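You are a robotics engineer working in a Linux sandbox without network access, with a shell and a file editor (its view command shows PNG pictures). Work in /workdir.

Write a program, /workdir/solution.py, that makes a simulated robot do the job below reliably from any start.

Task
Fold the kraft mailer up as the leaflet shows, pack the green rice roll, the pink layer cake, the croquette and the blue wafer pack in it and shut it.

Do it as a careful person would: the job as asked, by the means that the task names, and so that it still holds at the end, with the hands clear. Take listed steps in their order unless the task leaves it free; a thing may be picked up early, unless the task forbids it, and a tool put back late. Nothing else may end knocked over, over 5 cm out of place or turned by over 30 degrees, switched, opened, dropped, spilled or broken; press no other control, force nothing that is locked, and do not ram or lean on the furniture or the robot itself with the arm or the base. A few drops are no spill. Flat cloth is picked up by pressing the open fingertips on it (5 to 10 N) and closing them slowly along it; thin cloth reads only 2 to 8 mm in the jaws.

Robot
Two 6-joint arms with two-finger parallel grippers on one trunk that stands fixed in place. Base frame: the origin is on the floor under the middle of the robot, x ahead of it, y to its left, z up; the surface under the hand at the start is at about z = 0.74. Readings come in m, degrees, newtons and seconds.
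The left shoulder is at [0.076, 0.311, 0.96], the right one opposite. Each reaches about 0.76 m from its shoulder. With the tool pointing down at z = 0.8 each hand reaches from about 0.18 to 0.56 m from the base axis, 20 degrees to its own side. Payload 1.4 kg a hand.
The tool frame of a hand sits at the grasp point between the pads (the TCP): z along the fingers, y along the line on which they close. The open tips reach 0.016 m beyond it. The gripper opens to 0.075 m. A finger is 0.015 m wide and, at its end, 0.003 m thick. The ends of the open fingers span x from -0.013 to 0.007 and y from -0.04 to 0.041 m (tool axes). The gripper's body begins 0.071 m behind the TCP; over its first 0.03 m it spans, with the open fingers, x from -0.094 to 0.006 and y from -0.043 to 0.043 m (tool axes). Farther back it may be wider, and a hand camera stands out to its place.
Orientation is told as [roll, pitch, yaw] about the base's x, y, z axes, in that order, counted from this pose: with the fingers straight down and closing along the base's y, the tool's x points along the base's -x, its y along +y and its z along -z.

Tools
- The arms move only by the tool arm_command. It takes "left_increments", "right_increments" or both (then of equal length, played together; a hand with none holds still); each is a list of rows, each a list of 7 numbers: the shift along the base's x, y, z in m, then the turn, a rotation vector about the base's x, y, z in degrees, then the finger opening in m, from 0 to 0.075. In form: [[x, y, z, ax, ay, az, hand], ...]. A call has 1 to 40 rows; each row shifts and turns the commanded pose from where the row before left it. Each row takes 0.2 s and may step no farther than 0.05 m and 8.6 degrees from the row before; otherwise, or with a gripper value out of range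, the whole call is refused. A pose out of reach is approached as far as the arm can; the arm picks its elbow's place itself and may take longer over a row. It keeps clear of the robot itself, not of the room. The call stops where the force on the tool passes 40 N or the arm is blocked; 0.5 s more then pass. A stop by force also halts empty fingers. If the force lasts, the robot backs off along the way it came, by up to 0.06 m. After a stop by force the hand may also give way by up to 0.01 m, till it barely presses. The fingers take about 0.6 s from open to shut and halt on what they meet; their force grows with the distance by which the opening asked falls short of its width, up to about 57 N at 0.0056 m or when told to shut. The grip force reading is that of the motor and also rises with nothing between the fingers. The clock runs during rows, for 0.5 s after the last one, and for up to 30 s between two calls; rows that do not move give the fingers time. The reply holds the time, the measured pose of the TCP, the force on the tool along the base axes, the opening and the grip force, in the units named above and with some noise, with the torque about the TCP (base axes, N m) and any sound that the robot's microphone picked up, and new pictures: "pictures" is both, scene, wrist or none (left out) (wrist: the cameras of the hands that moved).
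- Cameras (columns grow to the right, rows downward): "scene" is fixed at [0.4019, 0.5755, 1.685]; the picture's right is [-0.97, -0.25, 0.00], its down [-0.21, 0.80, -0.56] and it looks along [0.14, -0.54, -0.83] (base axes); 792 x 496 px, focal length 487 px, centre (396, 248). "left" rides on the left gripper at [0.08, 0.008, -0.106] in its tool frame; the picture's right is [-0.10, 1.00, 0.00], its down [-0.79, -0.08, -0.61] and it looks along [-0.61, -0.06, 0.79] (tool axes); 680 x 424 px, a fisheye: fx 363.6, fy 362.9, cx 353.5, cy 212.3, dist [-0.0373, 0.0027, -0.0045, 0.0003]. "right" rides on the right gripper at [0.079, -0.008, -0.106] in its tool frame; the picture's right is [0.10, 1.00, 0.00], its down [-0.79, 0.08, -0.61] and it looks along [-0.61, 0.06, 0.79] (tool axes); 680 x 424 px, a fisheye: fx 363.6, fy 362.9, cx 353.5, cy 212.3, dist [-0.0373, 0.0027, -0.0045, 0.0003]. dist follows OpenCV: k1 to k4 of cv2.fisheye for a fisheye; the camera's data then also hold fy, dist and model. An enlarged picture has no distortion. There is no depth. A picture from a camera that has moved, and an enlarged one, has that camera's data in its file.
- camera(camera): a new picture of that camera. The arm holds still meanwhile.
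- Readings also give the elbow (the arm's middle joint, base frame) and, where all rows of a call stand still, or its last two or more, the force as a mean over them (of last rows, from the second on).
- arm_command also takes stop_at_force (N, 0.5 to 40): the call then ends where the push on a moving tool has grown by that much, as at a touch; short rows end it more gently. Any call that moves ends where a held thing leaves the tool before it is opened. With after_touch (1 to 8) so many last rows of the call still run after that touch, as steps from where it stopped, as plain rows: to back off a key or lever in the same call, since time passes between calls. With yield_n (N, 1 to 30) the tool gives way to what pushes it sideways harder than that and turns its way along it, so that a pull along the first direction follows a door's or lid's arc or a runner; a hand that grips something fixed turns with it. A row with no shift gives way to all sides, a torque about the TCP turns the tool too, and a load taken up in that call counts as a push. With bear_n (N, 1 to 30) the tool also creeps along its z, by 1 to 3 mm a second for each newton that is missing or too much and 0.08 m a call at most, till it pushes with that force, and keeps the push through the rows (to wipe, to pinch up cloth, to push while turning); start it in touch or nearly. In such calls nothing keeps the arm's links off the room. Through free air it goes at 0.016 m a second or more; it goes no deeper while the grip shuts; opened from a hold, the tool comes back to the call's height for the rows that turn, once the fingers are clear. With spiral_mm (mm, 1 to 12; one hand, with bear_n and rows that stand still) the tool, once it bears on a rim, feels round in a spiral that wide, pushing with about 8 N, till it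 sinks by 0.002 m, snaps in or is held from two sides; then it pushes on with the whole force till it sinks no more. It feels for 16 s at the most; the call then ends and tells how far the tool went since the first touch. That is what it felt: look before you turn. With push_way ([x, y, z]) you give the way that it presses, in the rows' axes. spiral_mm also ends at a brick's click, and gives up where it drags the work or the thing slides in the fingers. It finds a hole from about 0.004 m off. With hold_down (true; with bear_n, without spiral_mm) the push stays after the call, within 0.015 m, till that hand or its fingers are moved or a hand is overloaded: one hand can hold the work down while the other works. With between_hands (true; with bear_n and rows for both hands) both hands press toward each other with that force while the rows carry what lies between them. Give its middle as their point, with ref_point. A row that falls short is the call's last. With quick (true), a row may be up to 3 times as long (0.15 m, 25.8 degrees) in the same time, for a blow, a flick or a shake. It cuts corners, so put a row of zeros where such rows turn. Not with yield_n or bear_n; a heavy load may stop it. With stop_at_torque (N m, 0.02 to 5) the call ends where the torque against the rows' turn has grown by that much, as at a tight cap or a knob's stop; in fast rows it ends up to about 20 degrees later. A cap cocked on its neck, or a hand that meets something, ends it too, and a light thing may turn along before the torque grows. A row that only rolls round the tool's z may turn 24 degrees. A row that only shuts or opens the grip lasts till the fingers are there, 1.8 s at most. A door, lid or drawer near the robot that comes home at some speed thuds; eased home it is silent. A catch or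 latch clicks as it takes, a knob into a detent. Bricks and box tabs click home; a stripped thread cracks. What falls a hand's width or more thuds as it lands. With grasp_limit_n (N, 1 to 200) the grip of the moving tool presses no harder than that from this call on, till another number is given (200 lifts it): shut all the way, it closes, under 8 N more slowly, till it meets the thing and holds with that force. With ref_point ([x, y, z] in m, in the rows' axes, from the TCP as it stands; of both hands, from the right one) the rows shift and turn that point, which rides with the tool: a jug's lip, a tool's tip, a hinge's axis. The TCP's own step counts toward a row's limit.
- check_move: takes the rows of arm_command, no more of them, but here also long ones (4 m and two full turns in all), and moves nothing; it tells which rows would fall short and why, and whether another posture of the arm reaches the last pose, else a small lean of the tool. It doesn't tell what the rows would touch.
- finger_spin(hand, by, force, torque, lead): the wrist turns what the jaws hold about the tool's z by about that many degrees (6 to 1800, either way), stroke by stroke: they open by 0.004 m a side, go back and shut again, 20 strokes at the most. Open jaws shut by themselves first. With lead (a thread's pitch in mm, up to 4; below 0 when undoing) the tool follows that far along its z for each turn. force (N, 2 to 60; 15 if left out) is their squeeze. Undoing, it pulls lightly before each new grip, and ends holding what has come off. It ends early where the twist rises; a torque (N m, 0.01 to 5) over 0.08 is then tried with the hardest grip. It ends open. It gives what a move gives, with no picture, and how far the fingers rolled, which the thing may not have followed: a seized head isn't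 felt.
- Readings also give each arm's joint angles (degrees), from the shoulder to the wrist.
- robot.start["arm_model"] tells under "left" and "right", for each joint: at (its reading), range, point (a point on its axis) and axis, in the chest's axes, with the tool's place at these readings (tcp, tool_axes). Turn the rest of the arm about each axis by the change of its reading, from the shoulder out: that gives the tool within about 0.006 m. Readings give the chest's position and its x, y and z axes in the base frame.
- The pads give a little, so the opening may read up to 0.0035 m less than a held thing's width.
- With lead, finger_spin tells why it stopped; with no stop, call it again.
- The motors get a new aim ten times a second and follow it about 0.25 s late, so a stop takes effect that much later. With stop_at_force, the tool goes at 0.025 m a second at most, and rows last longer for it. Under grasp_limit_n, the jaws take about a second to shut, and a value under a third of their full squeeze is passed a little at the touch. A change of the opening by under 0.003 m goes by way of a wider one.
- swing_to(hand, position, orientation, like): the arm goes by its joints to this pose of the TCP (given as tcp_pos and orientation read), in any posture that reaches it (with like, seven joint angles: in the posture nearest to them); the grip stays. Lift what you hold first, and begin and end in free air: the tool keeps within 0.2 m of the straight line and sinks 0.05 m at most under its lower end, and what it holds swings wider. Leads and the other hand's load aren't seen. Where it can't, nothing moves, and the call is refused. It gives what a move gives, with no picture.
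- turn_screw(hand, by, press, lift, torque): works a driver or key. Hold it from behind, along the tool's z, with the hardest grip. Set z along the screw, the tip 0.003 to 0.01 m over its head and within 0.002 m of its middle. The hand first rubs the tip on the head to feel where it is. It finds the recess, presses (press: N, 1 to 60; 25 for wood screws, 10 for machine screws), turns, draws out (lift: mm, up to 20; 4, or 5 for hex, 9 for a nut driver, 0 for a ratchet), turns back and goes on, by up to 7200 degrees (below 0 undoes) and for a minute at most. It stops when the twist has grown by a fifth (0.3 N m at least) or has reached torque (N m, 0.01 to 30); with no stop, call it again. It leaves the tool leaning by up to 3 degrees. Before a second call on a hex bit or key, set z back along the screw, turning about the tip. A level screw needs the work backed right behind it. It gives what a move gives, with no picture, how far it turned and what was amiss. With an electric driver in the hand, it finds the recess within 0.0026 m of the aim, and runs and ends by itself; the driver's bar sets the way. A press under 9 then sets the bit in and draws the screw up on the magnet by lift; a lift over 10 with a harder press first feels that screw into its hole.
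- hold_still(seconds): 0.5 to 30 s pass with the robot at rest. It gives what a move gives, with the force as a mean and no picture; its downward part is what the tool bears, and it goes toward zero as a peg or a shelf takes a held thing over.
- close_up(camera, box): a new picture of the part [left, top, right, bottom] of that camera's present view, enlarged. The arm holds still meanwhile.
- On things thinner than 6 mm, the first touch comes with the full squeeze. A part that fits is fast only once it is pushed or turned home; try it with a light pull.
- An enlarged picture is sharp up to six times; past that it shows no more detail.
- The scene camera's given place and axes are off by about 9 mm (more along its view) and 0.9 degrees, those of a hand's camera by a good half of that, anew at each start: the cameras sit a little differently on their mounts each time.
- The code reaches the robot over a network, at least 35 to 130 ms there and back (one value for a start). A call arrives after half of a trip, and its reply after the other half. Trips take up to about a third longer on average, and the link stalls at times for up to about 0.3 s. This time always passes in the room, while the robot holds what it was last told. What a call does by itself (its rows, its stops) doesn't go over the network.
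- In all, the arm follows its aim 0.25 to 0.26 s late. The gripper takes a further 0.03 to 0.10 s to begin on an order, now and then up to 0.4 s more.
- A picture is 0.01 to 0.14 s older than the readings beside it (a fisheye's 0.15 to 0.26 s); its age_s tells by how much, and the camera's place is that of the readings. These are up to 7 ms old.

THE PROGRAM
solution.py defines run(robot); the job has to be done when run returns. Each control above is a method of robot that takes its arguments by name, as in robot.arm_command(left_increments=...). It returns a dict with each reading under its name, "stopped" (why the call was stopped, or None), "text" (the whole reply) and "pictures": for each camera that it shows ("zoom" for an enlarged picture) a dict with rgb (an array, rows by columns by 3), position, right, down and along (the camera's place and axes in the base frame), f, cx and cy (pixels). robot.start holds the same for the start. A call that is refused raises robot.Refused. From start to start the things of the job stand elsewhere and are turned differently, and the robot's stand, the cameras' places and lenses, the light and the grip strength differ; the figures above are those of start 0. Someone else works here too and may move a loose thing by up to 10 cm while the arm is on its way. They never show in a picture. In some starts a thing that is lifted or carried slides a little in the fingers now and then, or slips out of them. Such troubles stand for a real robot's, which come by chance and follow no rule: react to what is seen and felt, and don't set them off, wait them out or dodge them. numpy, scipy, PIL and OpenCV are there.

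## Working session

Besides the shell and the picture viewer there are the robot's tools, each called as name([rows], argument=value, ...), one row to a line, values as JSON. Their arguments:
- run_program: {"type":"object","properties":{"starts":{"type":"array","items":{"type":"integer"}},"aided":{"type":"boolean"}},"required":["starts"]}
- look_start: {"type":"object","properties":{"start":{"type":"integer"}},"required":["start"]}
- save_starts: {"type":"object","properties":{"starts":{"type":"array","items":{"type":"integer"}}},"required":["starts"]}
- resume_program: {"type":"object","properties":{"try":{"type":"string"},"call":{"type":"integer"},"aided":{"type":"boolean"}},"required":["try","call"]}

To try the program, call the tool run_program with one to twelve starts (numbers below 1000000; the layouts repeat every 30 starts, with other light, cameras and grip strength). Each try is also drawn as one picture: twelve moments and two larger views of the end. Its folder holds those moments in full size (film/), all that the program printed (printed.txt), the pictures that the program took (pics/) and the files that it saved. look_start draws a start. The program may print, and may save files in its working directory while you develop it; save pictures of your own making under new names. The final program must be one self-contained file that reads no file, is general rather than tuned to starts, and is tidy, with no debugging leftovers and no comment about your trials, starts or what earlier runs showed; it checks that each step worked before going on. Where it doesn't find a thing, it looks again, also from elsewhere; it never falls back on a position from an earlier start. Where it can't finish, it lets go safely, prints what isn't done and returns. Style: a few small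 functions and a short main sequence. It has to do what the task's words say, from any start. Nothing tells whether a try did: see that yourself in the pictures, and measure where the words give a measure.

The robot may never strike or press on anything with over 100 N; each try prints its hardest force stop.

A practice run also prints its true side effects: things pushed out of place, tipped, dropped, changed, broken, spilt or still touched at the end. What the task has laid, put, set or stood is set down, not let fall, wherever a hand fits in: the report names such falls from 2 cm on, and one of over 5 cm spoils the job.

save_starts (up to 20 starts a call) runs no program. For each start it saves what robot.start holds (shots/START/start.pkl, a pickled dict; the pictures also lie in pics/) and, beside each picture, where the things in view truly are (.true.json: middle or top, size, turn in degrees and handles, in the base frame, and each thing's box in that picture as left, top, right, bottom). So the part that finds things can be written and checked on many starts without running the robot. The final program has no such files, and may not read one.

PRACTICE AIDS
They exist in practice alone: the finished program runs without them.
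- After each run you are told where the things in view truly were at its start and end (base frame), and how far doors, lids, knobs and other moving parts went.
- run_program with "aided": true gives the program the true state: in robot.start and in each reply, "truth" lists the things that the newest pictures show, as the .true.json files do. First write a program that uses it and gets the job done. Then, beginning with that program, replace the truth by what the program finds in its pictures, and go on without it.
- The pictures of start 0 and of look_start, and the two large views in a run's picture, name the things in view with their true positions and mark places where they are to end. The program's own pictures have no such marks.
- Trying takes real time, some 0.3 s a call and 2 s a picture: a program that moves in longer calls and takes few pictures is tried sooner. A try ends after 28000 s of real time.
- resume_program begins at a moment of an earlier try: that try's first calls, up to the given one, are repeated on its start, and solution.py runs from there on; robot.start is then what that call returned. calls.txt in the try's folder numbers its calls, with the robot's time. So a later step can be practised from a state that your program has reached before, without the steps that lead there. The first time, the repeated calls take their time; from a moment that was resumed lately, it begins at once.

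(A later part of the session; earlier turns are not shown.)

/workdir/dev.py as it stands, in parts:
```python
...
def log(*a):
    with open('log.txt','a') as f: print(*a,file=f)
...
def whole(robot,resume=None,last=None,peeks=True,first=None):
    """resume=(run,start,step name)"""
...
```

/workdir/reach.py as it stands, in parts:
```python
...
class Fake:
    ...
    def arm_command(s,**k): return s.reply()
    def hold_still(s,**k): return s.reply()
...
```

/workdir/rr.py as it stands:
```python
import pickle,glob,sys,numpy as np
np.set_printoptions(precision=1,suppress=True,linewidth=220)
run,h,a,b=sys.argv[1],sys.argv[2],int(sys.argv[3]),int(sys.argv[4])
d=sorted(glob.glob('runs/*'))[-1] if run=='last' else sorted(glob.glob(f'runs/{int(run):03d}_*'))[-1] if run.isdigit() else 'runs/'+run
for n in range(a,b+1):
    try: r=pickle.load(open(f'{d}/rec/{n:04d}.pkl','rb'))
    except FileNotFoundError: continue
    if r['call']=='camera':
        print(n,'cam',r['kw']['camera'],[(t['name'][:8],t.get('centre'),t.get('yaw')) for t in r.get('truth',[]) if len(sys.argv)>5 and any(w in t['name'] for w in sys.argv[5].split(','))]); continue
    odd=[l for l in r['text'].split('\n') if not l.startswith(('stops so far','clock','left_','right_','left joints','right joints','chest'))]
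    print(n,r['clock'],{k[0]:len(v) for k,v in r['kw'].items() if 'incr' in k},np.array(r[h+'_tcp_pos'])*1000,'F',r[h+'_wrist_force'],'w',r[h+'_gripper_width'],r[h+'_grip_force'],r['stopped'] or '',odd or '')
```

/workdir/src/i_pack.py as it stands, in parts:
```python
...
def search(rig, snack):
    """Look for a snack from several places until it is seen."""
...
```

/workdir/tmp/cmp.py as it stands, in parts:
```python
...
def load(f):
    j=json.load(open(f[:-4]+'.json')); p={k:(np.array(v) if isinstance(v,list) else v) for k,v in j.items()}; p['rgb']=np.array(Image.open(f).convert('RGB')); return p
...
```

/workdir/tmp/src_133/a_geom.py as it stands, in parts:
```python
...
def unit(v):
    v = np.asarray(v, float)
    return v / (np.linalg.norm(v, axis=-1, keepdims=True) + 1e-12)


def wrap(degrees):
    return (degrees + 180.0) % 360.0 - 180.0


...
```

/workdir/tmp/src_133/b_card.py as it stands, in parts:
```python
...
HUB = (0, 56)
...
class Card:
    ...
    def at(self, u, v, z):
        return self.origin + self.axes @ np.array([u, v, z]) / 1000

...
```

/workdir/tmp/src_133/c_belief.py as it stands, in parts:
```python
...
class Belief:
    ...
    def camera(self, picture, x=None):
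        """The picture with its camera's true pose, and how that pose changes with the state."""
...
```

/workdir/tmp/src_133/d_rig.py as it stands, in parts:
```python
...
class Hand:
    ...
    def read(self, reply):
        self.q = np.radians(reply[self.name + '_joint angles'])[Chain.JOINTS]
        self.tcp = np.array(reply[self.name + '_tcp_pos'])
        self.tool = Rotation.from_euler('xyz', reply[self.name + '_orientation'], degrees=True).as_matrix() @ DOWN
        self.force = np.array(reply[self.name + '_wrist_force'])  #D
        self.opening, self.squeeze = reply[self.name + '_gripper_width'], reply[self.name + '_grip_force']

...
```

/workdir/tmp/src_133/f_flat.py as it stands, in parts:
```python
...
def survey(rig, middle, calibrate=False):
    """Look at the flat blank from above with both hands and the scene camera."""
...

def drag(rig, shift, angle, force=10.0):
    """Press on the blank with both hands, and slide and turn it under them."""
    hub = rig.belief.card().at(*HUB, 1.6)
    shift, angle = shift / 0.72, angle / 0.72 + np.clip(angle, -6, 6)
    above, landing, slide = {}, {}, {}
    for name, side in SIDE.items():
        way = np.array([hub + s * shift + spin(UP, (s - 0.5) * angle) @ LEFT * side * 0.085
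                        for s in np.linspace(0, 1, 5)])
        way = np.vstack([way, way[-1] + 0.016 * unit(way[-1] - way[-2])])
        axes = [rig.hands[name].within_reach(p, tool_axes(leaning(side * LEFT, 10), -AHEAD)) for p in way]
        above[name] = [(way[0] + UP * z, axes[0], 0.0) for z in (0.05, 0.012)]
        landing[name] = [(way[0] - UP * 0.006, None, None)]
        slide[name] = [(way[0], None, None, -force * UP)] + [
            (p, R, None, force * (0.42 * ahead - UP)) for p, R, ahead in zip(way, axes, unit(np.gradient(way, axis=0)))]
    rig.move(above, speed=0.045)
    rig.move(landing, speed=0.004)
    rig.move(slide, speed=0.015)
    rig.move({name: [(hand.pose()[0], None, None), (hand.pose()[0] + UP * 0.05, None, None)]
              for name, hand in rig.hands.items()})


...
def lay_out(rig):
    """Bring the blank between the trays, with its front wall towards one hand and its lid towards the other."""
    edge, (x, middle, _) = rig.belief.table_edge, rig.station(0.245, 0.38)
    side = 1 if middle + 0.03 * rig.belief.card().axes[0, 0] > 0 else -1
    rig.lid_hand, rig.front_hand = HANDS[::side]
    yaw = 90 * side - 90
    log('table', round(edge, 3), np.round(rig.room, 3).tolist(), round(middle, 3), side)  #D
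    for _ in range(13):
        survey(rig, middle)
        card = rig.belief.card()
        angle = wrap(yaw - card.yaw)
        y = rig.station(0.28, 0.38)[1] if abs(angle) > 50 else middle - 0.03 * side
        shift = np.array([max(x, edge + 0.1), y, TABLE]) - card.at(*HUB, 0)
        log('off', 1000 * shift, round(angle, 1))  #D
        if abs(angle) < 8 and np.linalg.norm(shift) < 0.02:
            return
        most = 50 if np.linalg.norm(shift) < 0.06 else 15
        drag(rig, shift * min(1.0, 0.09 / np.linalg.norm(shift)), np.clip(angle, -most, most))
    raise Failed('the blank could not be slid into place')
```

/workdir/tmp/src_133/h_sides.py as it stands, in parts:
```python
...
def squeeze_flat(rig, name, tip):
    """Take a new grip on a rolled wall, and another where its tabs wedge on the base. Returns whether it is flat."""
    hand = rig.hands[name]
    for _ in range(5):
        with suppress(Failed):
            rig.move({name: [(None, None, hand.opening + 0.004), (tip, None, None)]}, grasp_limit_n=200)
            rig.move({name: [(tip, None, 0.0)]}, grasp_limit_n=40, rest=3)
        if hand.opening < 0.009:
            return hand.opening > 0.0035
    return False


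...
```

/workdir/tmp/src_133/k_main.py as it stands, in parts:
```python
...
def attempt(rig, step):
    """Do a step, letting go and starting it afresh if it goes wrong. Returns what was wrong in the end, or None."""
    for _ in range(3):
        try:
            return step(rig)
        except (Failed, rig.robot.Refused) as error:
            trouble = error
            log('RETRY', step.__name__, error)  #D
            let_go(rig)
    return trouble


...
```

```bash
cd /workdir; python rr.py 134_start342 left 116 125 | cut -c1-130;  python rr.py 134_start342 left 141 149 | cut -c1-130; python - <<'E'
import pickle,glob,numpy as np,re
np.set_printoptions(precision=1,suppress=True,linewidth=220)
for n in (124,148):
    r=pickle.load(open(f'runs/134_start342/rec/{n:04d}.pkl','rb')); print([l[:150] for l in r['text'].split('\n') if not l.startswith(('left_','right_','chest'))]); print(np.array(r['kw']['left_increments'])[:3]*[1000,1000,1000,1,1,1,1000])
for d in sorted(glob.glob('runs/134_*')):
    L=open(d+'/log.txt').read(); m=re.search(r'== raise_front (\d+).*== first_ears (\d+)',L,re.S)
    if not m: continue
    out=[]
    for n in range(int(m[1]),int(m[2])):
        r=pickle.load(open(f'{d}/rec/{n:04d}.pkl','rb'))
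        if r['call']=='hold_still' and r['kw']['seconds']==8:
            for k in (n-3,n-2,n-1,n):
                q=pickle.load(open(f'{d}/rec/{k:04d}.pkl','rb')); out.append((round(q['left_wrist_force'][2]),round(q['right_wrist_force'][2])))
            out.append([l for l in pickle.load(open(f'{d}/rec/{n-1:04d}.pkl','rb'))['text'].split('\n') if l.startswith('hardest')])
    print(d[-3:],out)
E
```

```text
116 223.9 {'l': 12} [368.   48.9 795.3] F [-3.7, 1.7, 1.5] w 0.0014 50.7  
117 227.1 {'l': 13} [368.6  67.7 793.6] F [0.0, 0.3, 4.7] w 0.0014 51.2  
118 228.1 {} [368.4  67.3 793.8] F [-0.4, 0.5, 1.8] w 0.0014 50.8  
119 cam right []
120 230.1 {'r': 6} [368.4  67.3 793.8] F [-0.9, -0.2, 2.3] w 0.0014 51.0  
121 231.1 {'r': 2} [368.4  67.3 793.7] F [-0.4, -0.1, 2.2] w 0.0014 51.0  
122 232.6 {'r': 5} [368.7  67.7 793.7] F [0.4, 0.5, 1.3] w 0.0014 50.6  
123 234.0 {'r': 4} [368.8  67.7 793.6] F [-0.7, 1.3, 1.0] w 0.0014 50.7  
124 234.8 {'l': 11} [365.9  70.5 792.6] F [-3.5, 1.1, 0.1] w 0.0197 0.3 stopped in row 2 (right hand): the force on the tool passe
125 236.0 {'l': 3} [368.6  69.  793.2] F [-2.1, 0.2, 0.8] w 0.0317 0.2  
141 269.3 {'l': 13} [368.4  64.9 795.8] F [-1.7, 2.0, 5.0] w 0.0013 51.2  
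142 270.4 {} [368.4  64.9 795.8] F [-1.9, 1.2, 5.8] w 0.0013 50.6  
143 cam right []
144 272.4 {'r': 6} [368.4  64.9 795.8] F [-2.6, 1.4, 3.8] w 0.0013 51.6  
145 273.4 {'r': 2} [368.4  64.9 795.8] F [-2.5, 1.8, 5.1] w 0.0013 51.2  
146 275.0 {'r': 5} [368.4  64.9 795.8] F [-1.3, 1.7, 4.4] w 0.0013 50.9  
147 276.3 {'r': 4} [368.5  64.9 795.7] F [-1.6, 1.1, 4.8] w 0.0013 51.0  
148 279.2 {'l': 11} [429.   73.2 789.4] F [-0.5, 0.8, 2.7] w 0.0402 0.1 stopped in row 11 (right hand): the force on the tool pass
149 280.4 {'l': 3} [433.1  71.6 792.9] F [-0.9, 0.2, 2.0] w 0.0521 0.2  
['clock: 234.8', "left joints allow a turn about the tool's z of: [60.0, -180.0]", 'stops so far: 1, the hardest at 40 N', 'stopped in row 2 (right hand): the force on the tool passed its limit at 40 N (the readings are from after the stop); the commanded pose is now the me']
[[ 5.7 -3.8 13.2 -0.3 -7.6 -0.5 10. ]
 [ 4.9  0.2  6.6 -0.2 -6.5 -0.  20. ]
 [ 5.2  0.3  6.7 -0.1 -6.5  0.  30. ]]
['clock: 279.2', "left joints allow a turn about the tool's z of: [60.0, -180.0]", 'stops so far: 2, the hardest at 40 N', 'stopped in row 11 (right hand): the force on the tool passed its limit at 40 N (the readings are from after the stop); the commanded pose is now the m']
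[[ 7.4 -1.8 12.8 -0.8 -7.2 -0.1 10. ]
 [ 5.9  0.3  6.5 -0.1 -6.7 -0.6 20. ]
 [ 5.8  0.3  6.6 -0.1 -6.6 -0.1 30. ]]
330 [(2, 9), (2, 19), (21, 18), (13, 19), []]
332 [(5, 4), (18, 2), (16, 21), (16, 15), []]
333 [(1, 7), (0, 18), (21, 17), (12, 18), []]
335 [(5, 1), (15, 0), (16, 25), (15, 15), []]
337 [(3, 8), (4, 18), (23, 17), (18, 17), []]
338 [(4, 2), (18, -1), (19, 24), (17, 16), []]
339 [(4, 5), (3, 18), (24, 16), (19, 17), []]
340 [(9, 2), (20, 2), (18, 21), (19, 14), []]
341 [(4, 6), (5, 17), (25, 18), (17, 17), []]
342 [(4, 12), (5, 25), (19, 25), (15, 23), []]
346 [(3, 8), (1, 18), (24, 16), (16, 17), []]
```

```bash
cd /workdir; cat > solution.py <<'E'
import pickle,numpy as np
def run(robot):
    rows=pickle.load(open('/workdir/runs/134_start342/rec/0124.pkl','rb'))['kw']['left_increments']
    def say(t,r): print(t,r['clock'],'L',r['left_tcp_pos'],r['left_wrist_force'],'R',r['right_tcp_pos'],r['right_wrist_force'],r['right_wrist_torque'],r['right_joint angles'],(r['stopped'] or '')[:80])
    say('start',robot.start)
    for c in ('left','right','scene'): robot.camera(camera=c)
    for k in range(3): say('still',robot.hold_still(seconds=0.5))
    for k,row in enumerate(rows):
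        r=robot.arm_command(left_increments=[row],pictures='none'); say(k,r)
        if r['stopped']: break
    for c in ('left','right','scene'): robot.camera(camera=c)
E
```

```text
(no output)
```

resume_program(try="134_start342", call=123)

```text
start 342: the program ran to its end; ended at 248 s after 20 calls; force stops 0; side effects: order box is still touched; order box front is still touched; picture: runs/135_start342/film.png
truly, at the start (base frame, m): kraft mailer middle [0.442, 0.103, 0.741], turned 48.0 degrees; green rice roll middle [0.356, 0.463, 0.754], turned 2.0 degrees; kraft mailer inside top [0.439, 0.106, 0.742], turned 48.0 degrees; pink layer cake middle [0.358, 0.543, 0.754], turned -7.0 degrees; croquette middle [0.584, -0.351, 0.754], turned 115.0 degrees; blue wafer pack middle [0.513, -0.389, 0.753], turned 124.0 degrees; kraft mailer lid middle [0.31, 0.221, 0.741], turned to -0.0 degrees (shut 90.0, open 0.0); kraft mailer tuck flap middle [0.247, 0.278, 0.741], turned to -0.0 degrees (shut 90.0, open 0.0); kraft mailer right lid wing middle [0.38, 0.302, 0.741], turned to 0.0 degrees (shut 90.0, open 0.0); kraft mailer back wall middle [0.376, 0.163, 0.741], turned to -0.0 degrees (shut 90.0, open 0.0); kraft mailer left lid wing middle [0.238, 0.143, 0.741], turned to 0.0 degrees (shut 90.0, open 0.0); kraft mailer right back ear middle [0.454, 0.248, 0.741], turned to 0.0 degrees (shut 90.0, open 0.0); kraft mailer left back ear middle [0.3, 0.076, 0.741], turned to 0.0 degrees (shut 90.0, open 0.0); snack tray middle [0.548, -0.37, 0.745], turned 118.0 degrees; kraft mailer right outer wall middle [0.524, 0.195, 0.741], turned to -0.0 degrees (shut 90.0, open 0.0); kraft mailer left outer wall middle [0.36, 0.012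, 0.741], turned to -0.0 degrees (shut 90.0, open 0.0)
truly, at the end (base frame, m): kraft mailer middle [0.431, 0.007, 0.741], turned -90.0 degrees; green rice roll middle [0.356, 0.463, 0.754], turned 2.0 degrees; kraft mailer inside top [0.435, 0.007, 0.742], turned -90.0 degrees; croquette middle [0.584, -0.351, 0.754], turned 115.0 degrees; blue wafer pack middle [0.513, -0.389, 0.753], turned 124.0 degrees; kraft mailer left front ear middle [0.394, 0.103, 0.773], turned to -73.6 degrees (shut 90.0, open 0.0); kraft mailer left outer wall middle [0.43, 0.13, 0.741], turned to 0.1 degrees (shut 90.0, open 0.0); kraft mailer right outer wall middle [0.431, -0.116, 0.741], turned to 0.1 degrees (shut 90.0, open 0.0); kraft mailer right front ear middle [0.394, -0.09, 0.773], turned to -73.6 degrees (shut 90.0, open 0.0); kraft mailer back wall middle [0.498, 0.007, 0.771], turned to 73.5 degrees (shut 90.0, open 0.0); kraft mailer right back ear middle [0.498, -0.108, 0.769], turned to -0.9 degrees (shut 90.0, open 0.0); kraft mailer front wall middle [0.402, 0.007, 0.75], turned to 163.8 degrees (shut 90.0, open 0.0); kraft mailer left back ear middle [0.497, 0.122, 0.769], turned to -0.9 degrees (shut 90.0, open 0.0); kraft mailer left wall top middle [0.43, 0.163, 0.741], turned to -0.0 degrees (shut 90.0, open 0.0); kraft mailer right wall top middle [0.431, -0.15, 0.741], turned to -0.1 degrees (shut 90.0, open 0.0); kraft mailer left inner wall middle [0.43, 0.196, 0.741], turned to -0.1 degrees (shut 90.0, open 0.0)
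truly, parts that move: kraft mailer lid turns from 90 (shut) to 0 (open) degrees: -0 at the start, -0.9 to 12.3 on the way, -0.5 at the end; kraft mailer tuck flap turns from 90 (shut) to 0 (open) degrees: -0 at the start, -0 to 4.3 on the way, 0.2 at the end; kraft mailer right lid wing turns from 90 (shut) to 0 (open) degrees: 0 at the start, 0 to 0.9 on the way, 0.6 at the end; kraft mailer back wall turns from 90 (shut) to 0 (open) degrees: -0 at the start, -1 to 141.1 on the way, 73.5 at the end; kraft mailer left lid wing turns from 90 (shut) to 0 (open) degrees: 0 at the start, 0 to 1.3 on the way, 0.6 at the end; kraft mailer right back ear turns from 90 (shut) to 0 (open) degrees: 0 at the start, -6.3 to 0.7 on the way, -0.9 at the end; kraft mailer left back ear turns from 90 (shut) to 0 (open) degrees: 0 at the start, -6.3 to 1.1 on the way, -0.9 at the end; kraft mailer right outer wall turns from 90 (shut) to 0 (open) degrees: -0 at the start, -0 to 0.6 on the way, 0.1 at the end
start 234.0 L [0.3688, 0.0677, 0.7934] [-0.3, -0.5, 0.6] R [0.4498, -0.0439, 0.7579] [-1.7, -0.7, 19.4] [-0.06, 0.19, 0.02] [30.9, 43.3, 0.0, 99.7, 14.7, 70.9, -56.8] 
still 235.3 L [0.3688, 0.0677, 0.7933] [0.0, 0.5, 0.9] R [0.4499, -0.0441, 0.758] [-1.3, -0.8, 19.6] [-0.05, 0.16, -0.01] [30.9, 43.3, 0.0, 99.8, 14.7, 70.9, -56.8] 
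still 236.4 L [0.3688, 0.0677, 0.7932] [-0.8, 0.6, 1.7] R [0.4499, -0.0441, 0.758] [-1.1, -0.9, 18.7] [-0.05, 0.14, 0.01] [30.9, 43.3, 0.0, 99.8, 14.6, 70.9, -56.8] 
still 237.4 L [0.3688, 0.0677, 0.7932] [0.5, 0.3, 1.1] R [0.4499, -0.0441, 0.7579] [-1.0, -1.6, 18.7] [-0.04, 0.17, 0.01] [30.9, 43.3, 0.0, 99.8, 14.6, 70.9, -56.8] 
0 238.7 L [0.3586, 0.0749, 0.795] [0.7, -0.4, -1.6] R [0.4499, -0.044, 0.7578] [-1.1, -2.1, 19.1] [-0.04, 0.18, 0.03] [30.9, 43.3, 0.0, 99.9, 14.5, 70.9, -56.8] 
1 239.9 L [0.3626, 0.0754, 0.8003] [3.0, -1.3, -0.8] R [0.4499, -0.044, 0.7578] [-1.1, -0.6, 18.2] [-0.02, 0.16, -0.01] [30.9, 43.3, 0.0, 99.9, 14.5, 70.9, -56.8] 
2 240.8 L [0.3667, 0.0757, 0.8069] [2.8, -2.1, -0.9] R [0.45, -0.044, 0.7578] [-0.6, -1.9, 19.4] [0.01, 0.15, -0.02] [30.9, 43.3, 0.0, 99.9, 14.4, 70.9, -56.8] 
3 242.1 L [0.3713, 0.0761, 0.8111] [2.2, -1.3, -1.0] R [0.45, -0.0439, 0.7578] [-0.6, -0.6, 18.6] [-0.05, 0.18, 0.02] [30.9, 43.3, 0.0, 99.9, 14.4, 70.9, -56.8] 
4 242.8 L [0.3882, 0.0777, 0.8131] [-5.4, 2.9, 1.1] R [0.4501, -0.0438, 0.7578] [-0.4, -1.6, 18.0] [-0.06, 0.15, 0.01] [30.9, 43.3, 0.0, 99.9, 14.3, 70.9, -56.8] 
5 243.6 L [0.402, 0.078, 0.8101] [-5.1, 1.2, 1.5] R [0.4502, -0.0437, 0.7578] [-1.6, 0.4, 17.7] [0.01, 0.18, -0.02] [30.9, 43.3, 0.0, 99.9, 14.3, 70.8, -56.8] 
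6 244.3 L [0.4149, 0.0779, 0.8026] [-5.0, 0.9, 2.1] R [0.4503, -0.0437, 0.7578] [-1.0, -0.7, 18.6] [0.01, 0.15, 0.04] [30.9, 43.3, 0.0, 99.9, 14.3, 70.8, -56.8] 
7 245.1 L [0.4225, 0.0785, 0.7938] [-8.4, 1.6, 5.9] R [0.4503, -0.0437, 0.7578] [-2.0, -0.9, 17.5] [0.02, 0.15, -0.01] [30.9, 43.3, 0.0, 99.9, 14.2, 70.9, -56.8] 
8 245.9 L [0.4251, 0.0785, 0.7902] [-4.0, -2.3, 8.1] R [0.4504, -0.0436, 0.7576] [-1.2, -0.5, 19.0] [-0.02, 0.15, 0.04] [30.9, 43.3, 0.0, 100.0, 14.2, 70.9, -56.8] 
9 246.6 L [0.427, 0.0787, 0.7859] [-9.7, 1.9, 12.4] R [0.4504, -0.0435, 0.7576] [-2.0, -0.1, 18.9] [0.03, 0.14, 0.02] [30.9, 43.3, 0.0, 100.0, 14.1, 70.9, -56.8] 
10 247.4 L [0.4292, 0.0786, 0.778] [-5.1, -0.9, 15.8] R [0.4504, -0.0434, 0.7576] [-1.6, -1.0, 17.6] [-0.04, 0.21, 0.02] [30.9, 43.3, 0.0, 100.0, 14.1, 70.9, -56.8]
```

```bash
cd /workdir; cat > solution.py <<'E'
import pickle,numpy as np
def run(robot):
    rows=pickle.load(open('/workdir/runs/134_start342/rec/0124.pkl','rb'))['kw']['left_increments']
    def say(t,r): print(t,r['clock'],'L',r['left_wrist_force'],'R',r['right_tcp_pos'],r['right_wrist_force'],r['right_joint angles'],(r['stopped'] or '')[:80])
    say('all',robot.arm_command(left_increments=rows,pictures='none'))
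    for k in range(6): say('still',robot.hold_still(seconds=5))
E
grep -n "press_on" src/*.py
```

```text
src/d_rig.py:219:    def press_on(self, name, point, axes, force):
src/g_walls.py:186:    rig.press_on(holder, card.at(30 * side, 15, 1.6), tool_axes(leaning(card.way(0, 1), 45), card.way(-side, 0)), 20)
src/g_walls.py:225:    rig.press_on(holder, card.at(0, -28, 1.6), tool_axes(leaning(card.way(0, -1), 45), card.way(-side, 0)), 20)
src/g_walls.py:279:    rig.press_on(holder, card.at(44 * side, 30, 1.6), tool_axes(slanted(card, holder, 30, 8), card.way(side, 0)), 16)
```

resume_program(try="134_start342", call=123)

```text
start 342: the program ran to its end; ended at 270 s after 7 calls; force stops 0; side effects: order box is still touched; order box front is still touched; order box left front ear is still touched; picture: runs/136_start342/film.png
truly, at the start (base frame, m): kraft mailer middle [0.442, 0.103, 0.741], turned 48.0 degrees; green rice roll middle [0.356, 0.463, 0.754], turned 2.0 degrees; kraft mailer inside top [0.439, 0.106, 0.742], turned 48.0 degrees; pink layer cake middle [0.358, 0.543, 0.754], turned -7.0 degrees; croquette middle [0.584, -0.351, 0.754], turned 115.0 degrees; blue wafer pack middle [0.513, -0.389, 0.753], turned 124.0 degrees; kraft mailer lid middle [0.31, 0.221, 0.741], turned to -0.0 degrees (shut 90.0, open 0.0); kraft mailer tuck flap middle [0.247, 0.278, 0.741], turned to -0.0 degrees (shut 90.0, open 0.0); kraft mailer right lid wing middle [0.38, 0.302, 0.741], turned to 0.0 degrees (shut 90.0, open 0.0); kraft mailer back wall middle [0.376, 0.163, 0.741], turned to -0.0 degrees (shut 90.0, open 0.0); kraft mailer left lid wing middle [0.238, 0.143, 0.741], turned to 0.0 degrees (shut 90.0, open 0.0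); kraft mailer right back ear middle [0.454, 0.248, 0.741], turned to 0.0 degrees (shut 90.0, open 0.0); kraft mailer left back ear middle [0.3, 0.076, 0.741], turned to 0.0 degrees (shut 90.0, open 0.0); snack tray middle [0.548, -0.37, 0.745], turned 118.0 degrees; kraft mailer right outer wall middle [0.524, 0.195, 0.741], turned to -0.0 degrees (shut 90.0, open 0.0); kraft mailer left outer wall middle [0.36, 0.012, 0.741], turned to -0.0 degrees (shut 90.0, open 0.0)
truly, at the end (base frame, m): kraft mailer middle [0.432, 0.007, 0.741], turned -90.0 degrees; green rice roll middle [0.356, 0.463, 0.754], turned 2.0 degrees; kraft mailer inside top [0.436, 0.007, 0.742], turned -90.0 degrees; croquette middle [0.584, -0.351, 0.754], turned 115.0 degrees; blue wafer pack middle [0.513, -0.389, 0.753], turned 124.0 degrees; kraft mailer left front ear middle [0.396, 0.102, 0.773], turned to -78.9 degrees (shut 90.0, open 0.0); kraft mailer left outer wall middle [0.433, 0.13, 0.741], turned to 0.1 degrees (shut 90.0, open 0.0); kraft mailer right front ear middle [0.395, -0.087, 0.773], turned to -79.9 degrees (shut 90.0, open 0.0); kraft mailer right outer wall middle [0.431, -0.116, 0.741], turned to 0.1 degrees (shut 90.0, open 0.0); kraft mailer back wall middle [0.499, 0.007, 0.771], turned to 73.5 degrees (shut 90.0, open 0.0); kraft mailer right back ear middle [0.498, -0.108, 0.769], turned to -0.8 degrees (shut 90.0, open 0.0); kraft mailer front wall middle [0.403, 0.007, 0.749], turned to 164.1 degrees (shut 90.0, open 0.0); kraft mailer left back ear middle [0.499, 0.122, 0.769], turned to -0.8 degrees (shut 90.0, open 0.0); kraft mailer left wall top middle [0.433, 0.163, 0.741], turned to -0.1 degrees (shut 90.0, open 0.0); kraft mailer right wall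 top middle [0.431, -0.149, 0.741], turned to -0.1 degrees (shut 90.0, open 0.0); kraft mailer left inner wall middle [0.433, 0.196, 0.741], turned to -0.1 degrees (shut 90.0, open 0.0)
truly, parts that move: kraft mailer lid turns from 90 (shut) to 0 (open) degrees: -0 at the start, -0 to -0 on the way, -0 at the end; kraft mailer tuck flap turns from 90 (shut) to 0 (open) degrees: -0 at the start, -0 to -0 on the way, -0 at the end; kraft mailer right lid wing turns from 90 (shut) to 0 (open) degrees: 0 at the start, 0 to 0.6 on the way, 0.6 at the end; kraft mailer back wall turns from 90 (shut) to 0 (open) degrees: -0 at the start, -0 to 73.5 on the way, 73.5 at the end; kraft mailer left lid wing turns from 90 (shut) to 0 (open) degrees: 0 at the start, 0 to 0 on the way, 0 at the end; kraft mailer right back ear turns from 90 (shut) to 0 (open) degrees: 0 at the start, -0.9 to 0 on the way, -0.8 at the end; kraft mailer left back ear turns from 90 (shut) to 0 (open) degrees: 0 at the start, -0.9 to 0 on the way, -0.8 at the end; kraft mailer right outer wall turns from 90 (shut) to 0 (open) degrees: -0 at the start, -0 to 0.6 on the way, 0.1 at the end
all 236.8 L [-11.3, 4.3, 19.9] R [0.4505, -0.0435, 0.7576] [-1.9, -1.0, 18.0] [30.9, 43.3, 0.0, 100.0, 14.1, 70.9, -56.8] 
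still 242.3 L [-6.2, 1.1, 13.3] R [0.4505, -0.0434, 0.7577] [-2.0, -1.0, 18.0] [30.9, 43.3, 0.0, 100.0, 14.1, 70.9, -56.8] 
still 247.9 L [-6.1, 0.9, 12.7] R [0.4507, -0.0433, 0.7577] [-1.5, -1.1, 19.1] [30.9, 43.3, 0.0, 100.0, 14.0, 70.9, -56.8] 
still 253.4 L [-5.2, 0.5, 13.3] R [0.4508, -0.0433, 0.7577] [-1.7, -0.3, 18.3] [30.9, 43.3, 0.0, 100.0, 14.0, 70.9, -56.8] 
still 259.0 L [-5.8, 0.1, 12.9] R [0.4509, -0.0432, 0.7577] [-1.8, -1.1, 17.6] [30.9, 43.3, 0.0, 100.0, 13.9, 70.8, -56.8] 
still 264.5 L [-5.7, 1.9, 13.3] R [0.4511, -0.043, 0.7577] [-1.0, -1.1, 17.3] [30.9, 43.3, 0.0, 100.1, 13.8, 70.8, -56.8] 
still 270.1 L [-5.3, 1.2, 13.0] R [0.4512, -0.043, 0.7577] [-1.7, -0.7, 18.3] [30.9, 43.3, 0.0, 100.1, 13.8, 70.8, -56.8]
```

```bash
cd /workdir; grep -n "drag(" src/*.py; python - <<'E'
f='src/f_flat.py'; s=open(f).read()
def rep(a,b):
    global s
    assert s.count(a)==1,a; s=s.replace(a,b)
rep('''def drag(rig, shift, angle, force=10.0):
    """Press on the blank with both hands, and slide and turn it under them."""''','''def drag(rig, shift, angle, beyond, force=10.0):
    """Press on the blank with both hands, and slide and turn it under them, aiming so far beyond the way's end."""''')
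rep('way[-1] + 0.016 * unit(','way[-1] + beyond * unit(')
rep('''    yaw = 90 * side - 90
''','''    yaw, beyond = 90 * side - 90, 0.016
''')
rep('''    for _ in range(13):
        survey(rig, middle)
        card = rig.belief.card()
''','''    survey(rig, middle)
    for _ in range(13):
        card = rig.belief.card()
''')
rep('''        drag(rig, shift * min(1.0, 0.09 / np.linalg.norm(shift)), np.clip(angle, -most, most))
''','''        shift, angle = shift * min(1.0, 0.09 / np.linalg.norm(shift)), np.clip(angle, -most, most)
        drag(rig, shift, angle, beyond)
        survey(rig, middle)
        now = rig.belief.card()
        moved = np.linalg.norm(now.at(*HUB, 0) - card.at(*HUB, 0)) + 0.0015 * abs(wrap(now.yaw - card.yaw))
        share = moved / (np.linalg.norm(shift) + 0.0015 * abs(angle))
        beyond = np.clip(beyond + np.interp(share, (0.2, 0.5, 1.1, 1.5), (0.016, 0, 0, -0.016)), 0.016, 0.06)
        log('share', round(share, 2), round(beyond, 3))  #D
''')
open(f,'w').write(s)
f='src/k_main.py'; s=open(f).read()
rep('for _ in range(3):','for _ in range(5):'); open(f,'w').write(s)
E
cat > solution.py <<'E'
import sys; sys.path.insert(0,'/workdir')
from dev import *
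def run(robot):
    whole(robot,last='turn_round',peeks=False)
    print(''.join(l[:110].rstrip()+'\n' for l in open('log.txt') if l.startswith(('off','share','==','RETRY','scoop'))))
E
```

```text
src/f_flat.py:20:def drag(rig, shift, angle, force=10.0):
src/f_flat.py:72:        drag(rig, shift * min(1.0, 0.09 / np.linalg.norm(shift)), np.clip(angle, -most, most))
```

run_program(starts=[331], aided=true)

```text
start 331: the program ran to its end; ended at 279 s after 141 calls; force stops 0; side effects: none; picture: runs/137_start331/film.png
truly, at the start (base frame, m): kraft mailer middle [0.5, -0.096, 0.741], turned 49.0 degrees; green rice roll middle [0.456, 0.337, 0.754], turned 56.0 degrees; kraft mailer inside top [0.497, -0.093, 0.742], turned 49.0 degrees; pink layer cake middle [0.393, 0.386, 0.754], turned 47.0 degrees; croquette middle [0.48, -0.408, 0.754], turned -115.0 degrees; blue wafer pack middle [0.555, -0.438, 0.753], turned -106.0 degrees; kraft mailer tuck flap middle [0.304, 0.077, 0.741], turned to -0.0 degrees (shut 90.0, open 0.0); kraft mailer left inner wall middle [0.375, -0.238, 0.741], turned to 0.0 degrees (shut 90.0, open 0.0); kraft mailer left wall top middle [0.397, -0.213, 0.741], turned to 0.0 degrees (shut 90.0, open 0.0); kraft mailer left back ear middle [0.359, -0.124, 0.741], turned to 0.0 degrees (shut 90.0, open 0.0); kraft mailer left outer wall middle [0.419, -0.188, 0.741], turned to -0.0 degrees (shut 90.0, open 0.0); kraft mailer lid middle [0.368, 0.021, 0.741], turned to -0.0 degrees (shut 90.0, open 0.0); kraft mailer right lid wing middle [0.437, 0.102, 0.741], turned to 0.0 degrees (shut 90.0, open 0.0); kraft mailer left lid wing middle [0.296, -0.058, 0.741], turned to 0.0 degrees (shut 90.0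, open 0.0); kraft mailer left front ear middle [0.49, -0.24, 0.741], turned to -0.0 degrees (shut 90.0, open 0.0); kraft mailer back wall middle [0.434, -0.037, 0.741], turned to -0.0 degrees (shut 90.0, open 0.0)
truly, at the end (base frame, m): kraft mailer middle [0.422, -0.007, 0.741], turned -75.0 degrees; green rice roll middle [0.456, 0.337, 0.754], turned 56.0 degrees; kraft mailer inside top [0.426, -0.006, 0.742], turned -75.0 degrees; pink layer cake middle [0.393, 0.386, 0.754], turned 47.0 degrees; croquette middle [0.48, -0.408, 0.754], turned -115.0 degrees; blue wafer pack middle [0.555, -0.438, 0.753], turned -106.0 degrees; kraft mailer left lid wing middle [0.477, 0.119, 0.858], turned to 0.7 degrees (shut 90.0, open 0.0); kraft mailer right front ear middle [0.378, -0.138, 0.763], turned to 0.2 degrees (shut 90.0, open 0.0); kraft mailer left front ear middle [0.317, 0.084, 0.763], turned to 0.3 degrees (shut 90.0, open 0.0); kraft mailer left inner wall middle [0.372, 0.176, 0.741], turned to -0.1 degrees (shut 90.0, open 0.0); kraft mailer right inner wall middle [0.472, -0.189, 0.742], turned to -0.1 degrees (shut 90.0, open 0.0); kraft mailer left wall top middle [0.38, 0.144, 0.741], turned to -0.1 degrees (shut 90.0, open 0.0); kraft mailer right wall top middle [0.463, -0.157, 0.741], turned to -0.0 degrees (shut 90.0, open 0.0); kraft mailer right lid wing middle [0.533, -0.087, 0.858], turned to 0.7 degrees (shut 90.0, open 0.0); kraft mailer left outer wall middle [0.389, 0.112, 0.741], turned to 0.2 degrees (shut 90.0, open 0.0); kraft mailer left back ear middle [0.454, 0.122, 0.77], turned to -0.8 degrees (shut 90.0, open 0.0)
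truly, parts that move: kraft mailer tuck flap turns from 90 (shut) to 0 (open) degrees: -0 at the start, -0 to 4.1 on the way, 0.4 at the end; kraft mailer left inner wall turns from 90 (shut) to 0 (open) degrees: 0 at the start, -0.1 to 0 on the way, -0.1 at the end; kraft mailer left wall top turns from 90 (shut) to 0 (open) degrees: 0 at the start, -0.1 to 0 on the way, -0.1 at the end; kraft mailer left back ear turns from 90 (shut) to 0 (open) degrees: 0 at the start, -11.6 to 1 on the way, -0.8 at the end; kraft mailer left outer wall turns from 90 (shut) to 0 (open) degrees: -0 at the start, -0 to 0.3 on the way, 0.2 at the end; kraft mailer lid turns from 90 (shut) to 0 (open) degrees: -0 at the start, -7.1 to 12.4 on the way, -0.1 at the end; kraft mailer right lid wing turns from 90 (shut) to 0 (open) degrees: 0 at the start, 0 to 1.2 on the way, 0.7 at the end; kraft mailer left lid wing turns from 90 (shut) to 0 (open) degrees: 0 at the start, 0 to 1.2 on the way, 0.7 at the end
DONE
== look_round 0
== lay_out 17
off [-90.7  25.2   0. ] -48.4
share 1.09 0.016
off [ 8.6 -0.7  0. ] -35.0
share 0.38 0.023
off [ 4.8 -5.5  0. ] -23.7
share 0.27 0.035
off [ 1.5 -4.4  0. ] -18.2
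share 0.45 0.037
off [-3.  -4.5  0. ] -11.6
share 0.25 0.05
off [-4.5 -2.9  0. ] -9.3
share 0.76 0.05
off [-6.9  0.4  0. ] -2.2
== crease_front 76
scoop 0 at -6 0
== raise_back 94
== turn_round 122
== end 141
```

```bash
cd /workdir; cp tmp/solution_133.py solution.py; python - <<'E'
import glob,re
for d in sorted(glob.glob('runs/134_*')):
    L=open(d+'/log.txt').read(); s=re.findall(r'^== (\w+) (\d+)',L,re.M)
    print(d[-3:],' '.join(f'{a[0][:2]}{a[0].split("_")[-1][:2]}:{int(b[1])-int(a[1]):3d}' for a,b in zip(s,s[1:])), 'scoops',len(re.findall('^scoop',L,re.M)))
E
grep -h -v -E "^[0-9]+ [lrs][0-9]|^==|^off|^table|^take|^scoop|held thing" runs/134_*/log.txt | sed 's/[-0-9.]\+/N/g' | cut -c1-90 | sort | uniq -c | sort -rn | head -20; cat src/h_sides.py
```

```text
330 loro: 18 laou: 32 crfr: 18 raba: 28 turo: 19 rafr: 21 fiea: 25 seea: 20 fisi: 29 sesi: 23 cebo:  7 papa:135 clla: 37 retr:  0 riwi: 14 lewi:  6 tuin: 39 shli: 18 scoops 1
331 loro: 17 scoops 0
332 loro: 22 laou: 41 crfr: 18 raba: 28 turo: 19 rafr: 21 fiea: 25 seea: 20 fisi: 39 sesi: 21 cebo:  7 papa:139 clla: 37 retr:  0 riwi: 14 lewi:  6 tuin: 40 shli: 18 scoops 1
333 loro: 17 laou: 23 crfr: 18 raba: 28 turo: 19 rafr: 21 fiea: 25 seea: 20 fisi: 30 sesi: 21 cebo:  7 papa:134 clla: 11 retr:  0 riwi: 14 lewi:  6 tuin: 41 shli: 18 scoops 1
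335 loro: 17 laou: 41 crfr: 18 raba: 28 turo: 19 rafr: 21 fiea: 25 seea: 20 fisi: 29 sesi: 21 cebo:  7 papa:138 clla: 37 retr:  0 riwi: 14 lewi:  6 tuin: 41 shli: 18 scoops 1
337 loro: 18 laou: 23 crfr: 18 raba: 28 turo: 19 rafr: 21 fiea: 25 seea: 20 fisi: 29 sesi: 21 cebo:  7 papa:135 clla: 37 retr:  0 riwi: 14 lewi:  6 tuin: 39 shli: 18 scoops 1
338 loro: 17 laou: 41 crfr: 30 raba: 28 turo: 19 rafr: 21 fiea: 25 seea: 20 fisi: 29 sesi: 21 cebo:  7 papa:134 clla: 37 retr:  0 riwi: 14 lewi:  6 tuin: 40 shli: 18 scoops 5
339 loro: 17 laou: 50 crfr: 18 raba: 28 turo: 19 rafr: 21 fiea: 25 seea: 20 fisi: 31 sesi: 21 cebo:  7 papa:157 clla: 24 retr:  0 riwi: 14 lewi:  6 tuin: 41 shli: 18 scoops 1
340 loro: 17 laou: 23 crfr: 18 raba: 28 turo: 19 rafr: 21 fiea: 25 seea: 20 fisi: 33 sesi: 23 cebo:  7 papa:138 clla: 11 retr:  0 riwi: 14 lewi:  6 tuin: 36 shli: 18 scoops 1
341 loro: 18 laou: 32 crfr: 18 raba: 28 turo: 19 rafr: 21 fiea: 25 seea: 20 fisi: 39 sesi: 21 cebo:  7 papa:139 clla: 11 retr:  0 riwi: 14 lewi:  6 tuin: 39 shli: 18 scoops 1
342 loro: 22 laou: 23 crfr: 18 raba: 28 turo: 19 rafr: 69 fiea: 25 seea: 20 fisi: 35 sesi: 21 cebo:  7 papa:139 clla: 37 retr:  0 riwi: 14 lewi:  6 tuin: 38 shli: 18 scoops 1
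346 loro: 19 laou: 41 crfr: 18 raba: 28 turo: 19 rafr: 21 fiea: 25 seea: 20 fisi: 39 sesi: 21 cebo:  7 papa:136 clla: 11 retr:  0 riwi: 14 lewi:  6 tuin: 41 shli: 18 scoops 1
     29 push N N
     22 pick green rice roll N (array([N, N, N]), N, npNfloatN(N)) [N, N, N] N lean N
     22   ! N  heard: click, click
     20 pick pink layer cake N (array([N, N, N]), N, npNfloatN(N)) [N, N, N] N lean N
     20 pick blue wafer pack N (array([ N, N,  N]), N, npNfloatN(N)) [N, N, N] N lean N
     18 pick croquette N (array([ N, N,  N]), N, npNfloatN(N)) [N, N, N] N lean N
     18 lanes left [[N, N, N, N], [N, N, N, N]]
     17 lanes right [[N, N, N, N], [N, N, N, N]]
     11 slant N
     10 packed croquette (array([N, N, N ]), N, npNfloatN(N))
      9   MISS N right N [ N  N N N  N  N]
      8 held pink layer cake N (array([ N, N,  N]), N, npNfloatN(N))
      7 packed pink layer cake (array([N, N,  N ]), N, npNfloatN(N))
      7 packed green rice roll (array([N,  N,  N ]), N, npNfloatN(N))
      7 held green rice roll N (array([ N, N,  N]), N, npNfloatN(N))
      7 finger [ N N  N]
      6 packed blue wafer pack (array([ N, N,  N ]), N, npNfloatN(N))
      6 held croquette N (array([N, N,  N]), N, npNfloatN(N))
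      6 held blue wafer pack N (array([N, N,  N]), N, npNfloatN(N))
      5 held croquette N (array([ N, N,  N]), N, npNfloatN(N))


# ---------------------------------------------------------------- ears and side walls

LETTER = {'left': 'L', 'right': 'R'}
BACK_STOP = 91.5  # the angle at which the back wall's folded ears meet the base
SPRUNG = (48, 45, 55)  # the angles to which the creases of a side wall go back if its tabs do not hold


def side_creases(letter):
    return [f'{part} {letter}' for part in ('outer', 'top', 'inner')]


def slanted(card, name, outward, forward):
    """The direction that leans from the vertical to the hand's own side and to the box's front by these angles."""
    return unit(UP + np.tan(np.radians(outward)) * card.way(-SIDE[name], 0) + np.tan(np.radians(forward)) * card.way(0, -1))


def fold_ear(rig, name, wall, most=172):
    """Sweep the ear on this hand's side of the front or back wall round, nearly flat against that wall."""
    card, back = rig.belief.card(), wall == 'back'
    own, ear = card.way(-SIDE[name], 0), f'{wall} ear {LETTER[name]}'
    hinge = Hinge(card.on(wall, -SIDE[name] * 89.4, 84 if back else -84), own, card.R[NAMES.index(wall)][:, 2])
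    axes = tool_axes(slanted(card, name, *((42, 22) if back else (32, -8))), own + 0.45 * back * card.way(0, 1))
    first = min(card.angle[ear], 60) - 6
    rig.move({name: [(hinge.at(first, 110, 12) + UP * 0.06, axes, 0.0), (hinge.at(first, 85, 12), None, None),
                     (hinge.at(first, 37, 10), None, None)]}, speed=0.04)
    rig.move({name: [(hinge.at(a, 35, 5) - UP * np.interp(a, [70, 130], [0, 0.012 * back]), None, None, 2.5 * hinge.way(a + 90))
                     for a in np.linspace(first, most, 11)[1:]]}, speed=0.02)
    rig.wait(5 if back else 1.5)
    peek(rig, name)  #D
    rig.move({name: [(hinge.at(a, 35, 5), None, None) for a in range(most - 20, 45, -20)]
              + [(hinge.at(30, 90) + UP * 0.05, None, None)]})
    rig.belief.expect(ear, 90, 8)
    rig.belief.doubt('back', 5)


def side_path(card, name):
    """The open hand's way that raises a side flap and lays it level over the box, and the way that rolls it down.

    The roll begins close to the wall's top, so that the first crease of the top bends as far as the second.
    """
    own, front, u = card.way(-SIDE[name], 0), card.way(0, -1), -SIDE[name]
    foot, top = Hinge(card.at(u * 91.7, -15, 0.8), own), Hinge(card.at(u * 88.5, -15, 62.8), UP, -own)

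    def pose(hinge, angle, lever, outward, forward, gap, force, inward=0.0):
        axes = spin(np.cross(UP, own), outward) @ tool_axes(leaning(front, forward), front)
        across = axes[:, 1] * np.sign(axes[:, 1] @ own)
        return hinge.at(angle, lever, 2) + across * gap / 2000, axes, gap / 1000, force * hinge.way(angle + 90) - inward * own

    angles = [card.angle[crease] for crease in side_creases(LETTER[name])]
    if angles[0] > 30 and sum(angles) > 125:
        rise = [pose(foot, 80, 90, 45, 25, 75, 0), pose(top, 55, 58, 42, 25, 72, 0, 4), pose(top, 88, 47, 25, 25, 55, 0, 3)]
    else:
        rise = [pose(foot, 8, 145, 35, 0, 0, 0), pose(foot, 7, 105, 40, 0, 0, 0), pose(foot, 30, 110, 45, 5, 0, 1),
                pose(foot, 50, 113, 45, 10, 0, 1), pose(foot, 70, 114, 35, 20, 25, 1), pose(foot, 90, 114, 25, 25, 50, 1),
                pose(top, 30, 48, 25, 25, 52, 2), pose(top, 60, 45, 25, 25, 53, 2), pose(top, 90, 45, 25, 25, 55, 2)]
    return rise, [pose(top, 90, 22, 25, 25, 30, 3), pose(top, 120, 22, 18, 25, 28, 5), pose(top, 135, 36, 12, 25, 34, 3),
                  pose(top, 150, 50, 8, 25, 34, 1.5), pose(top, 175, 50, 0, 25, 18, 0)]


def squeeze_flat(rig, name, tip):
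    """Take a new grip on a rolled wall, and another where its tabs wedge on the base. Returns whether it is flat."""
    hand = rig.hands[name]
    for _ in range(5):
        with suppress(Failed):
            rig.move({name: [(None, None, hand.opening + 0.004), (tip, None, None)]}, grasp_limit_n=200)
            rig.move({name: [(tip, None, 0.0)]}, grasp_limit_n=40, rest=3)
        if hand.opening < 0.009:
            return hand.opening > 0.0035
    return False


def click_home(rig, name, holder, clicks):
    """Wipe the inner layer of a rolled wall down with a slipping grip, ever harder, until so many tabs have clicked."""
    tip = rig.hands[name].aim[0]
    for push in (19, 24, 28, 30, 30):
        if not squeeze_flat(rig, name, tip):
            return False
        if push > 24:
            holder.release()
        with suppress(Failed):
            rig.move({name: [(tip, None, 0.0)]}, grasp_limit_n=0.65 * push, rest=1)
            rig.move({name: [(tip - UP * 0.003, None, 0.0, -push * UP)]}, rest=2)
        angs(rig, name, f'click {push} {rig.clicks}')  #D
        log('push', push, rig.clicks)  #D
        rig.move({name: [(tip - UP * 0.003, None, 0.0)]}, grasp_limit_n=200, rest=2)
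        if rig.clicks >= clicks:
            return True
    return False


def back_out(rig, name, path, sprung):
    """Take a hand off an unfinished side wall by a path, and see whether its creases have sprung back to these angles."""
    creases = side_creases(LETTER[name])
    rig.move({name: [pose[:3] for pose in path] + [(path[-1][0] + UP * 0.07, None, 0.075)]}, grasp_limit_n=200)
    rig.park(name)
    for crease, angle in zip(creases, sprung):
        rig.belief.expect(crease, angle, 12)
    if rig.look(name, 'scene', mm=5, unsure=creases, guesses=[dict.fromkeys(creases, 90)]).angle[creases[0]] < 30:
        rig.belief.expect('back ear ' + LETTER[name], 10, 12)


def roll_side(rig, name, holder):
    """Raise the side wall on this hand's side, roll its inner wall down and press its tabs home."""
    belief, L = rig.belief, LETTER[name]
    rise, creases = side_path(belief.card(), name)[0], side_creases(L)
    rig.move({name: [(rise[0][0] + UP * 0.08, *rise[0][1:3]), rise[0]]}, speed=0.04)
    if rise[0][0][2] < TABLE + 0.04:
        holder.roll(9)
        rig.move({name: [rise[1]]})
        holder.roll(-9, 8)
    for back, stretch in ((86, rise[1:-1]), (89, rise[-1:])):
        holder.bend({'back': back}, force=8)
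        rig.move({name: stretch}, speed=0.015)
    holder.bend({'back': 90}, force=8)
    for crease, angle, give in zip(creases, (88, 87, 11), (2, 5, 4)):
        belief.expect(crease, angle, give)
    card = rig.look(name, mm=5, unsure=creases[:1], guesses=[dict(zip(creases, (70, 80, 28)))])
    rise, roll = side_path(card, name)
    if card.angle[creases[0]] < 78:
        back_out(rig, name, rise[:0:-1], (35, 45, 15))
        raise Failed(f'the {name} wall did not come upright')
    rig.move({name: roll}, speed=0.015)
    angs(rig, name, 'rolled')  #D
    if not click_home(rig, name, holder, 2 if name == rig.front_hand else 4):
        back_out(rig, name, [roll[-2], *rise[:0:-1]], SPRUNG)
        raise Failed(f'the tabs of the {name} wall did not click home')
    for crease in creases:
        belief.expect(crease, 90, 0.5)
    rig.holds[name] = creases[0]


def side_hold(rig, name):
    u = -SIDE[name]
    return Hold(rig, name, 'outer ' + LETTER[name], (u * 124, -12, 2.5), (u, -0.55), (0, -1))


def ear_hold(rig, name, slant):
    u, (along, up) = -SIDE[name], np.cos(np.radians([slant, 90 - slant]))
    return Hold(rig, name, 'back ear ' + LETTER[name], (u * 120, 92), (u * along, up), (u * up, -along))


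def raise_by_ear(rig, name):
    """Pinch a back ear as steeply as the arm reaches, however far the back wall leans, and stand that wall up."""
    card, hand = rig.belief.card(), rig.hands[name]
    slant = next((slant for slant in range(48, 5, -5)
                  if all(hand.reaches(*ear_hold(rig, name, slant).pose(card, off), 0.5) for off in (0, 70))), 8)
    hold = ear_hold(rig, name, slant).take()
    log('slant', slant)  #D
    if slant < 38:
        hold.bend({'back': 70})
        for axes, grip in ((None, 8), (ear_hold(rig, name, 38).pose(rig.belief.card())[1], 8), (None, 200)):
            rig.move({name: [(None, axes, None)]}, turning=4, grasp_limit_n=grip, rest=2)
        rig.belief.expect('back', 66, 3)  # the ear slips back a little in the light grip
    hold.bend({'back': 93, hold.panel: 84}, force=8)
    return hold


def open_ears(card, name):
    return [wall for wall in ('back', 'front') if card.angle[f'{wall} ear {LETTER[name]}'] < 72]


def fold_ears(rig, name):
    """Fold in both ears on one hand's side while the other hand holds the front wall."""
    card = rig.look(name, unsure=['back'])
    for _ in range(5):
        if open_ears(card, name):
            wall = open_ears(card, name)[0]
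            fold_ear(rig, name, wall)
            card = rig.look(name, unsure=[f'{wall} ear {LETTER[name]}', 'back'])
    if open_ears(card, name):
        raise Failed(f'the {name} ears did not stay folded')


def first_ears(rig):
    name = rig.front_hand
    if open_ears(rig.belief.card(), name):
        hold = front_hold(rig, rig.lid_hand).take()
        hold.bend({'front': 90})
        fold_ears(rig, name)
        hold.release()
        rig.belief.expect('front', 92, 4)
        rig.park(*HANDS)
    if open_ears(rig.look(*HANDS, unsure=['back', 'back ear ' + LETTER[name], 'front ear ' + LETTER[name]]), name):
        raise Failed(f'the {name} ears did not stay folded')


def second_ears(rig):
    front_hold(rig, rig.front_hand).take().bend({'front': 90})
    fold_ears(rig, rig.lid_hand)


def first_side(rig):
    """While one hand holds the back wall upright by its ear, the other rolls its side wall."""
    name = rig.front_hand
    if any(open_ears(rig.belief.card(), hand) for hand in HANDS):
        first_ears(rig)
        second_ears(rig)
    hold = raise_by_ear(rig, rig.lid_hand)
    front_hold(rig, name).release()
    rig.belief.expect('front', 92, 4)
    rig.park(name)
    if rig.look(name, unsure=['back']).angle['back'] < 82:
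        raise Failed('the back wall could not be held upright')
    rig.belief.expect('back', BACK_STOP, 0.5)
    rig.hands[hold.name].aim = rig.hands[hold.name].pose()
    roll_side(rig, name, hold)
    hold.release()
    rig.belief.expect('back', 89, 2)
    rig.park(hold.name)


def second_side(rig):
    """While one hand holds the finished side wall, the other rolls its own."""
    name, hold = rig.lid_hand, side_hold(rig, rig.front_hand).take()
    rig.look(name)
    roll_side(rig, name, hold)
    side_hold(rig, name).release()
    rig.park(name)


def box_place(rig):
    return 0.442, np.clip(rig.station(0.17, 0.0)[1], -0.05, 0.05), -90


def centre_box(rig):
    """Set the box where both hands reach into it, unless it stands there and is free."""
    hold = side_hold(rig, rig.front_hand)
    if not hold.held():
        card = rig.look(*HANDS, mm=4)
        if card.near(*box_place(rig)):
            return
        hold = side_hold(rig, 'left' if card.origin[1] > box_place(rig)[1] else 'right')
    hold.take().carry(*box_place(rig))
    hold.release()
    rig.park(*HANDS)
    if not rig.look(*HANDS, 'scene', mm=5).near(*box_place(rig)):
        raise Failed('the box could not be set in place')
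```

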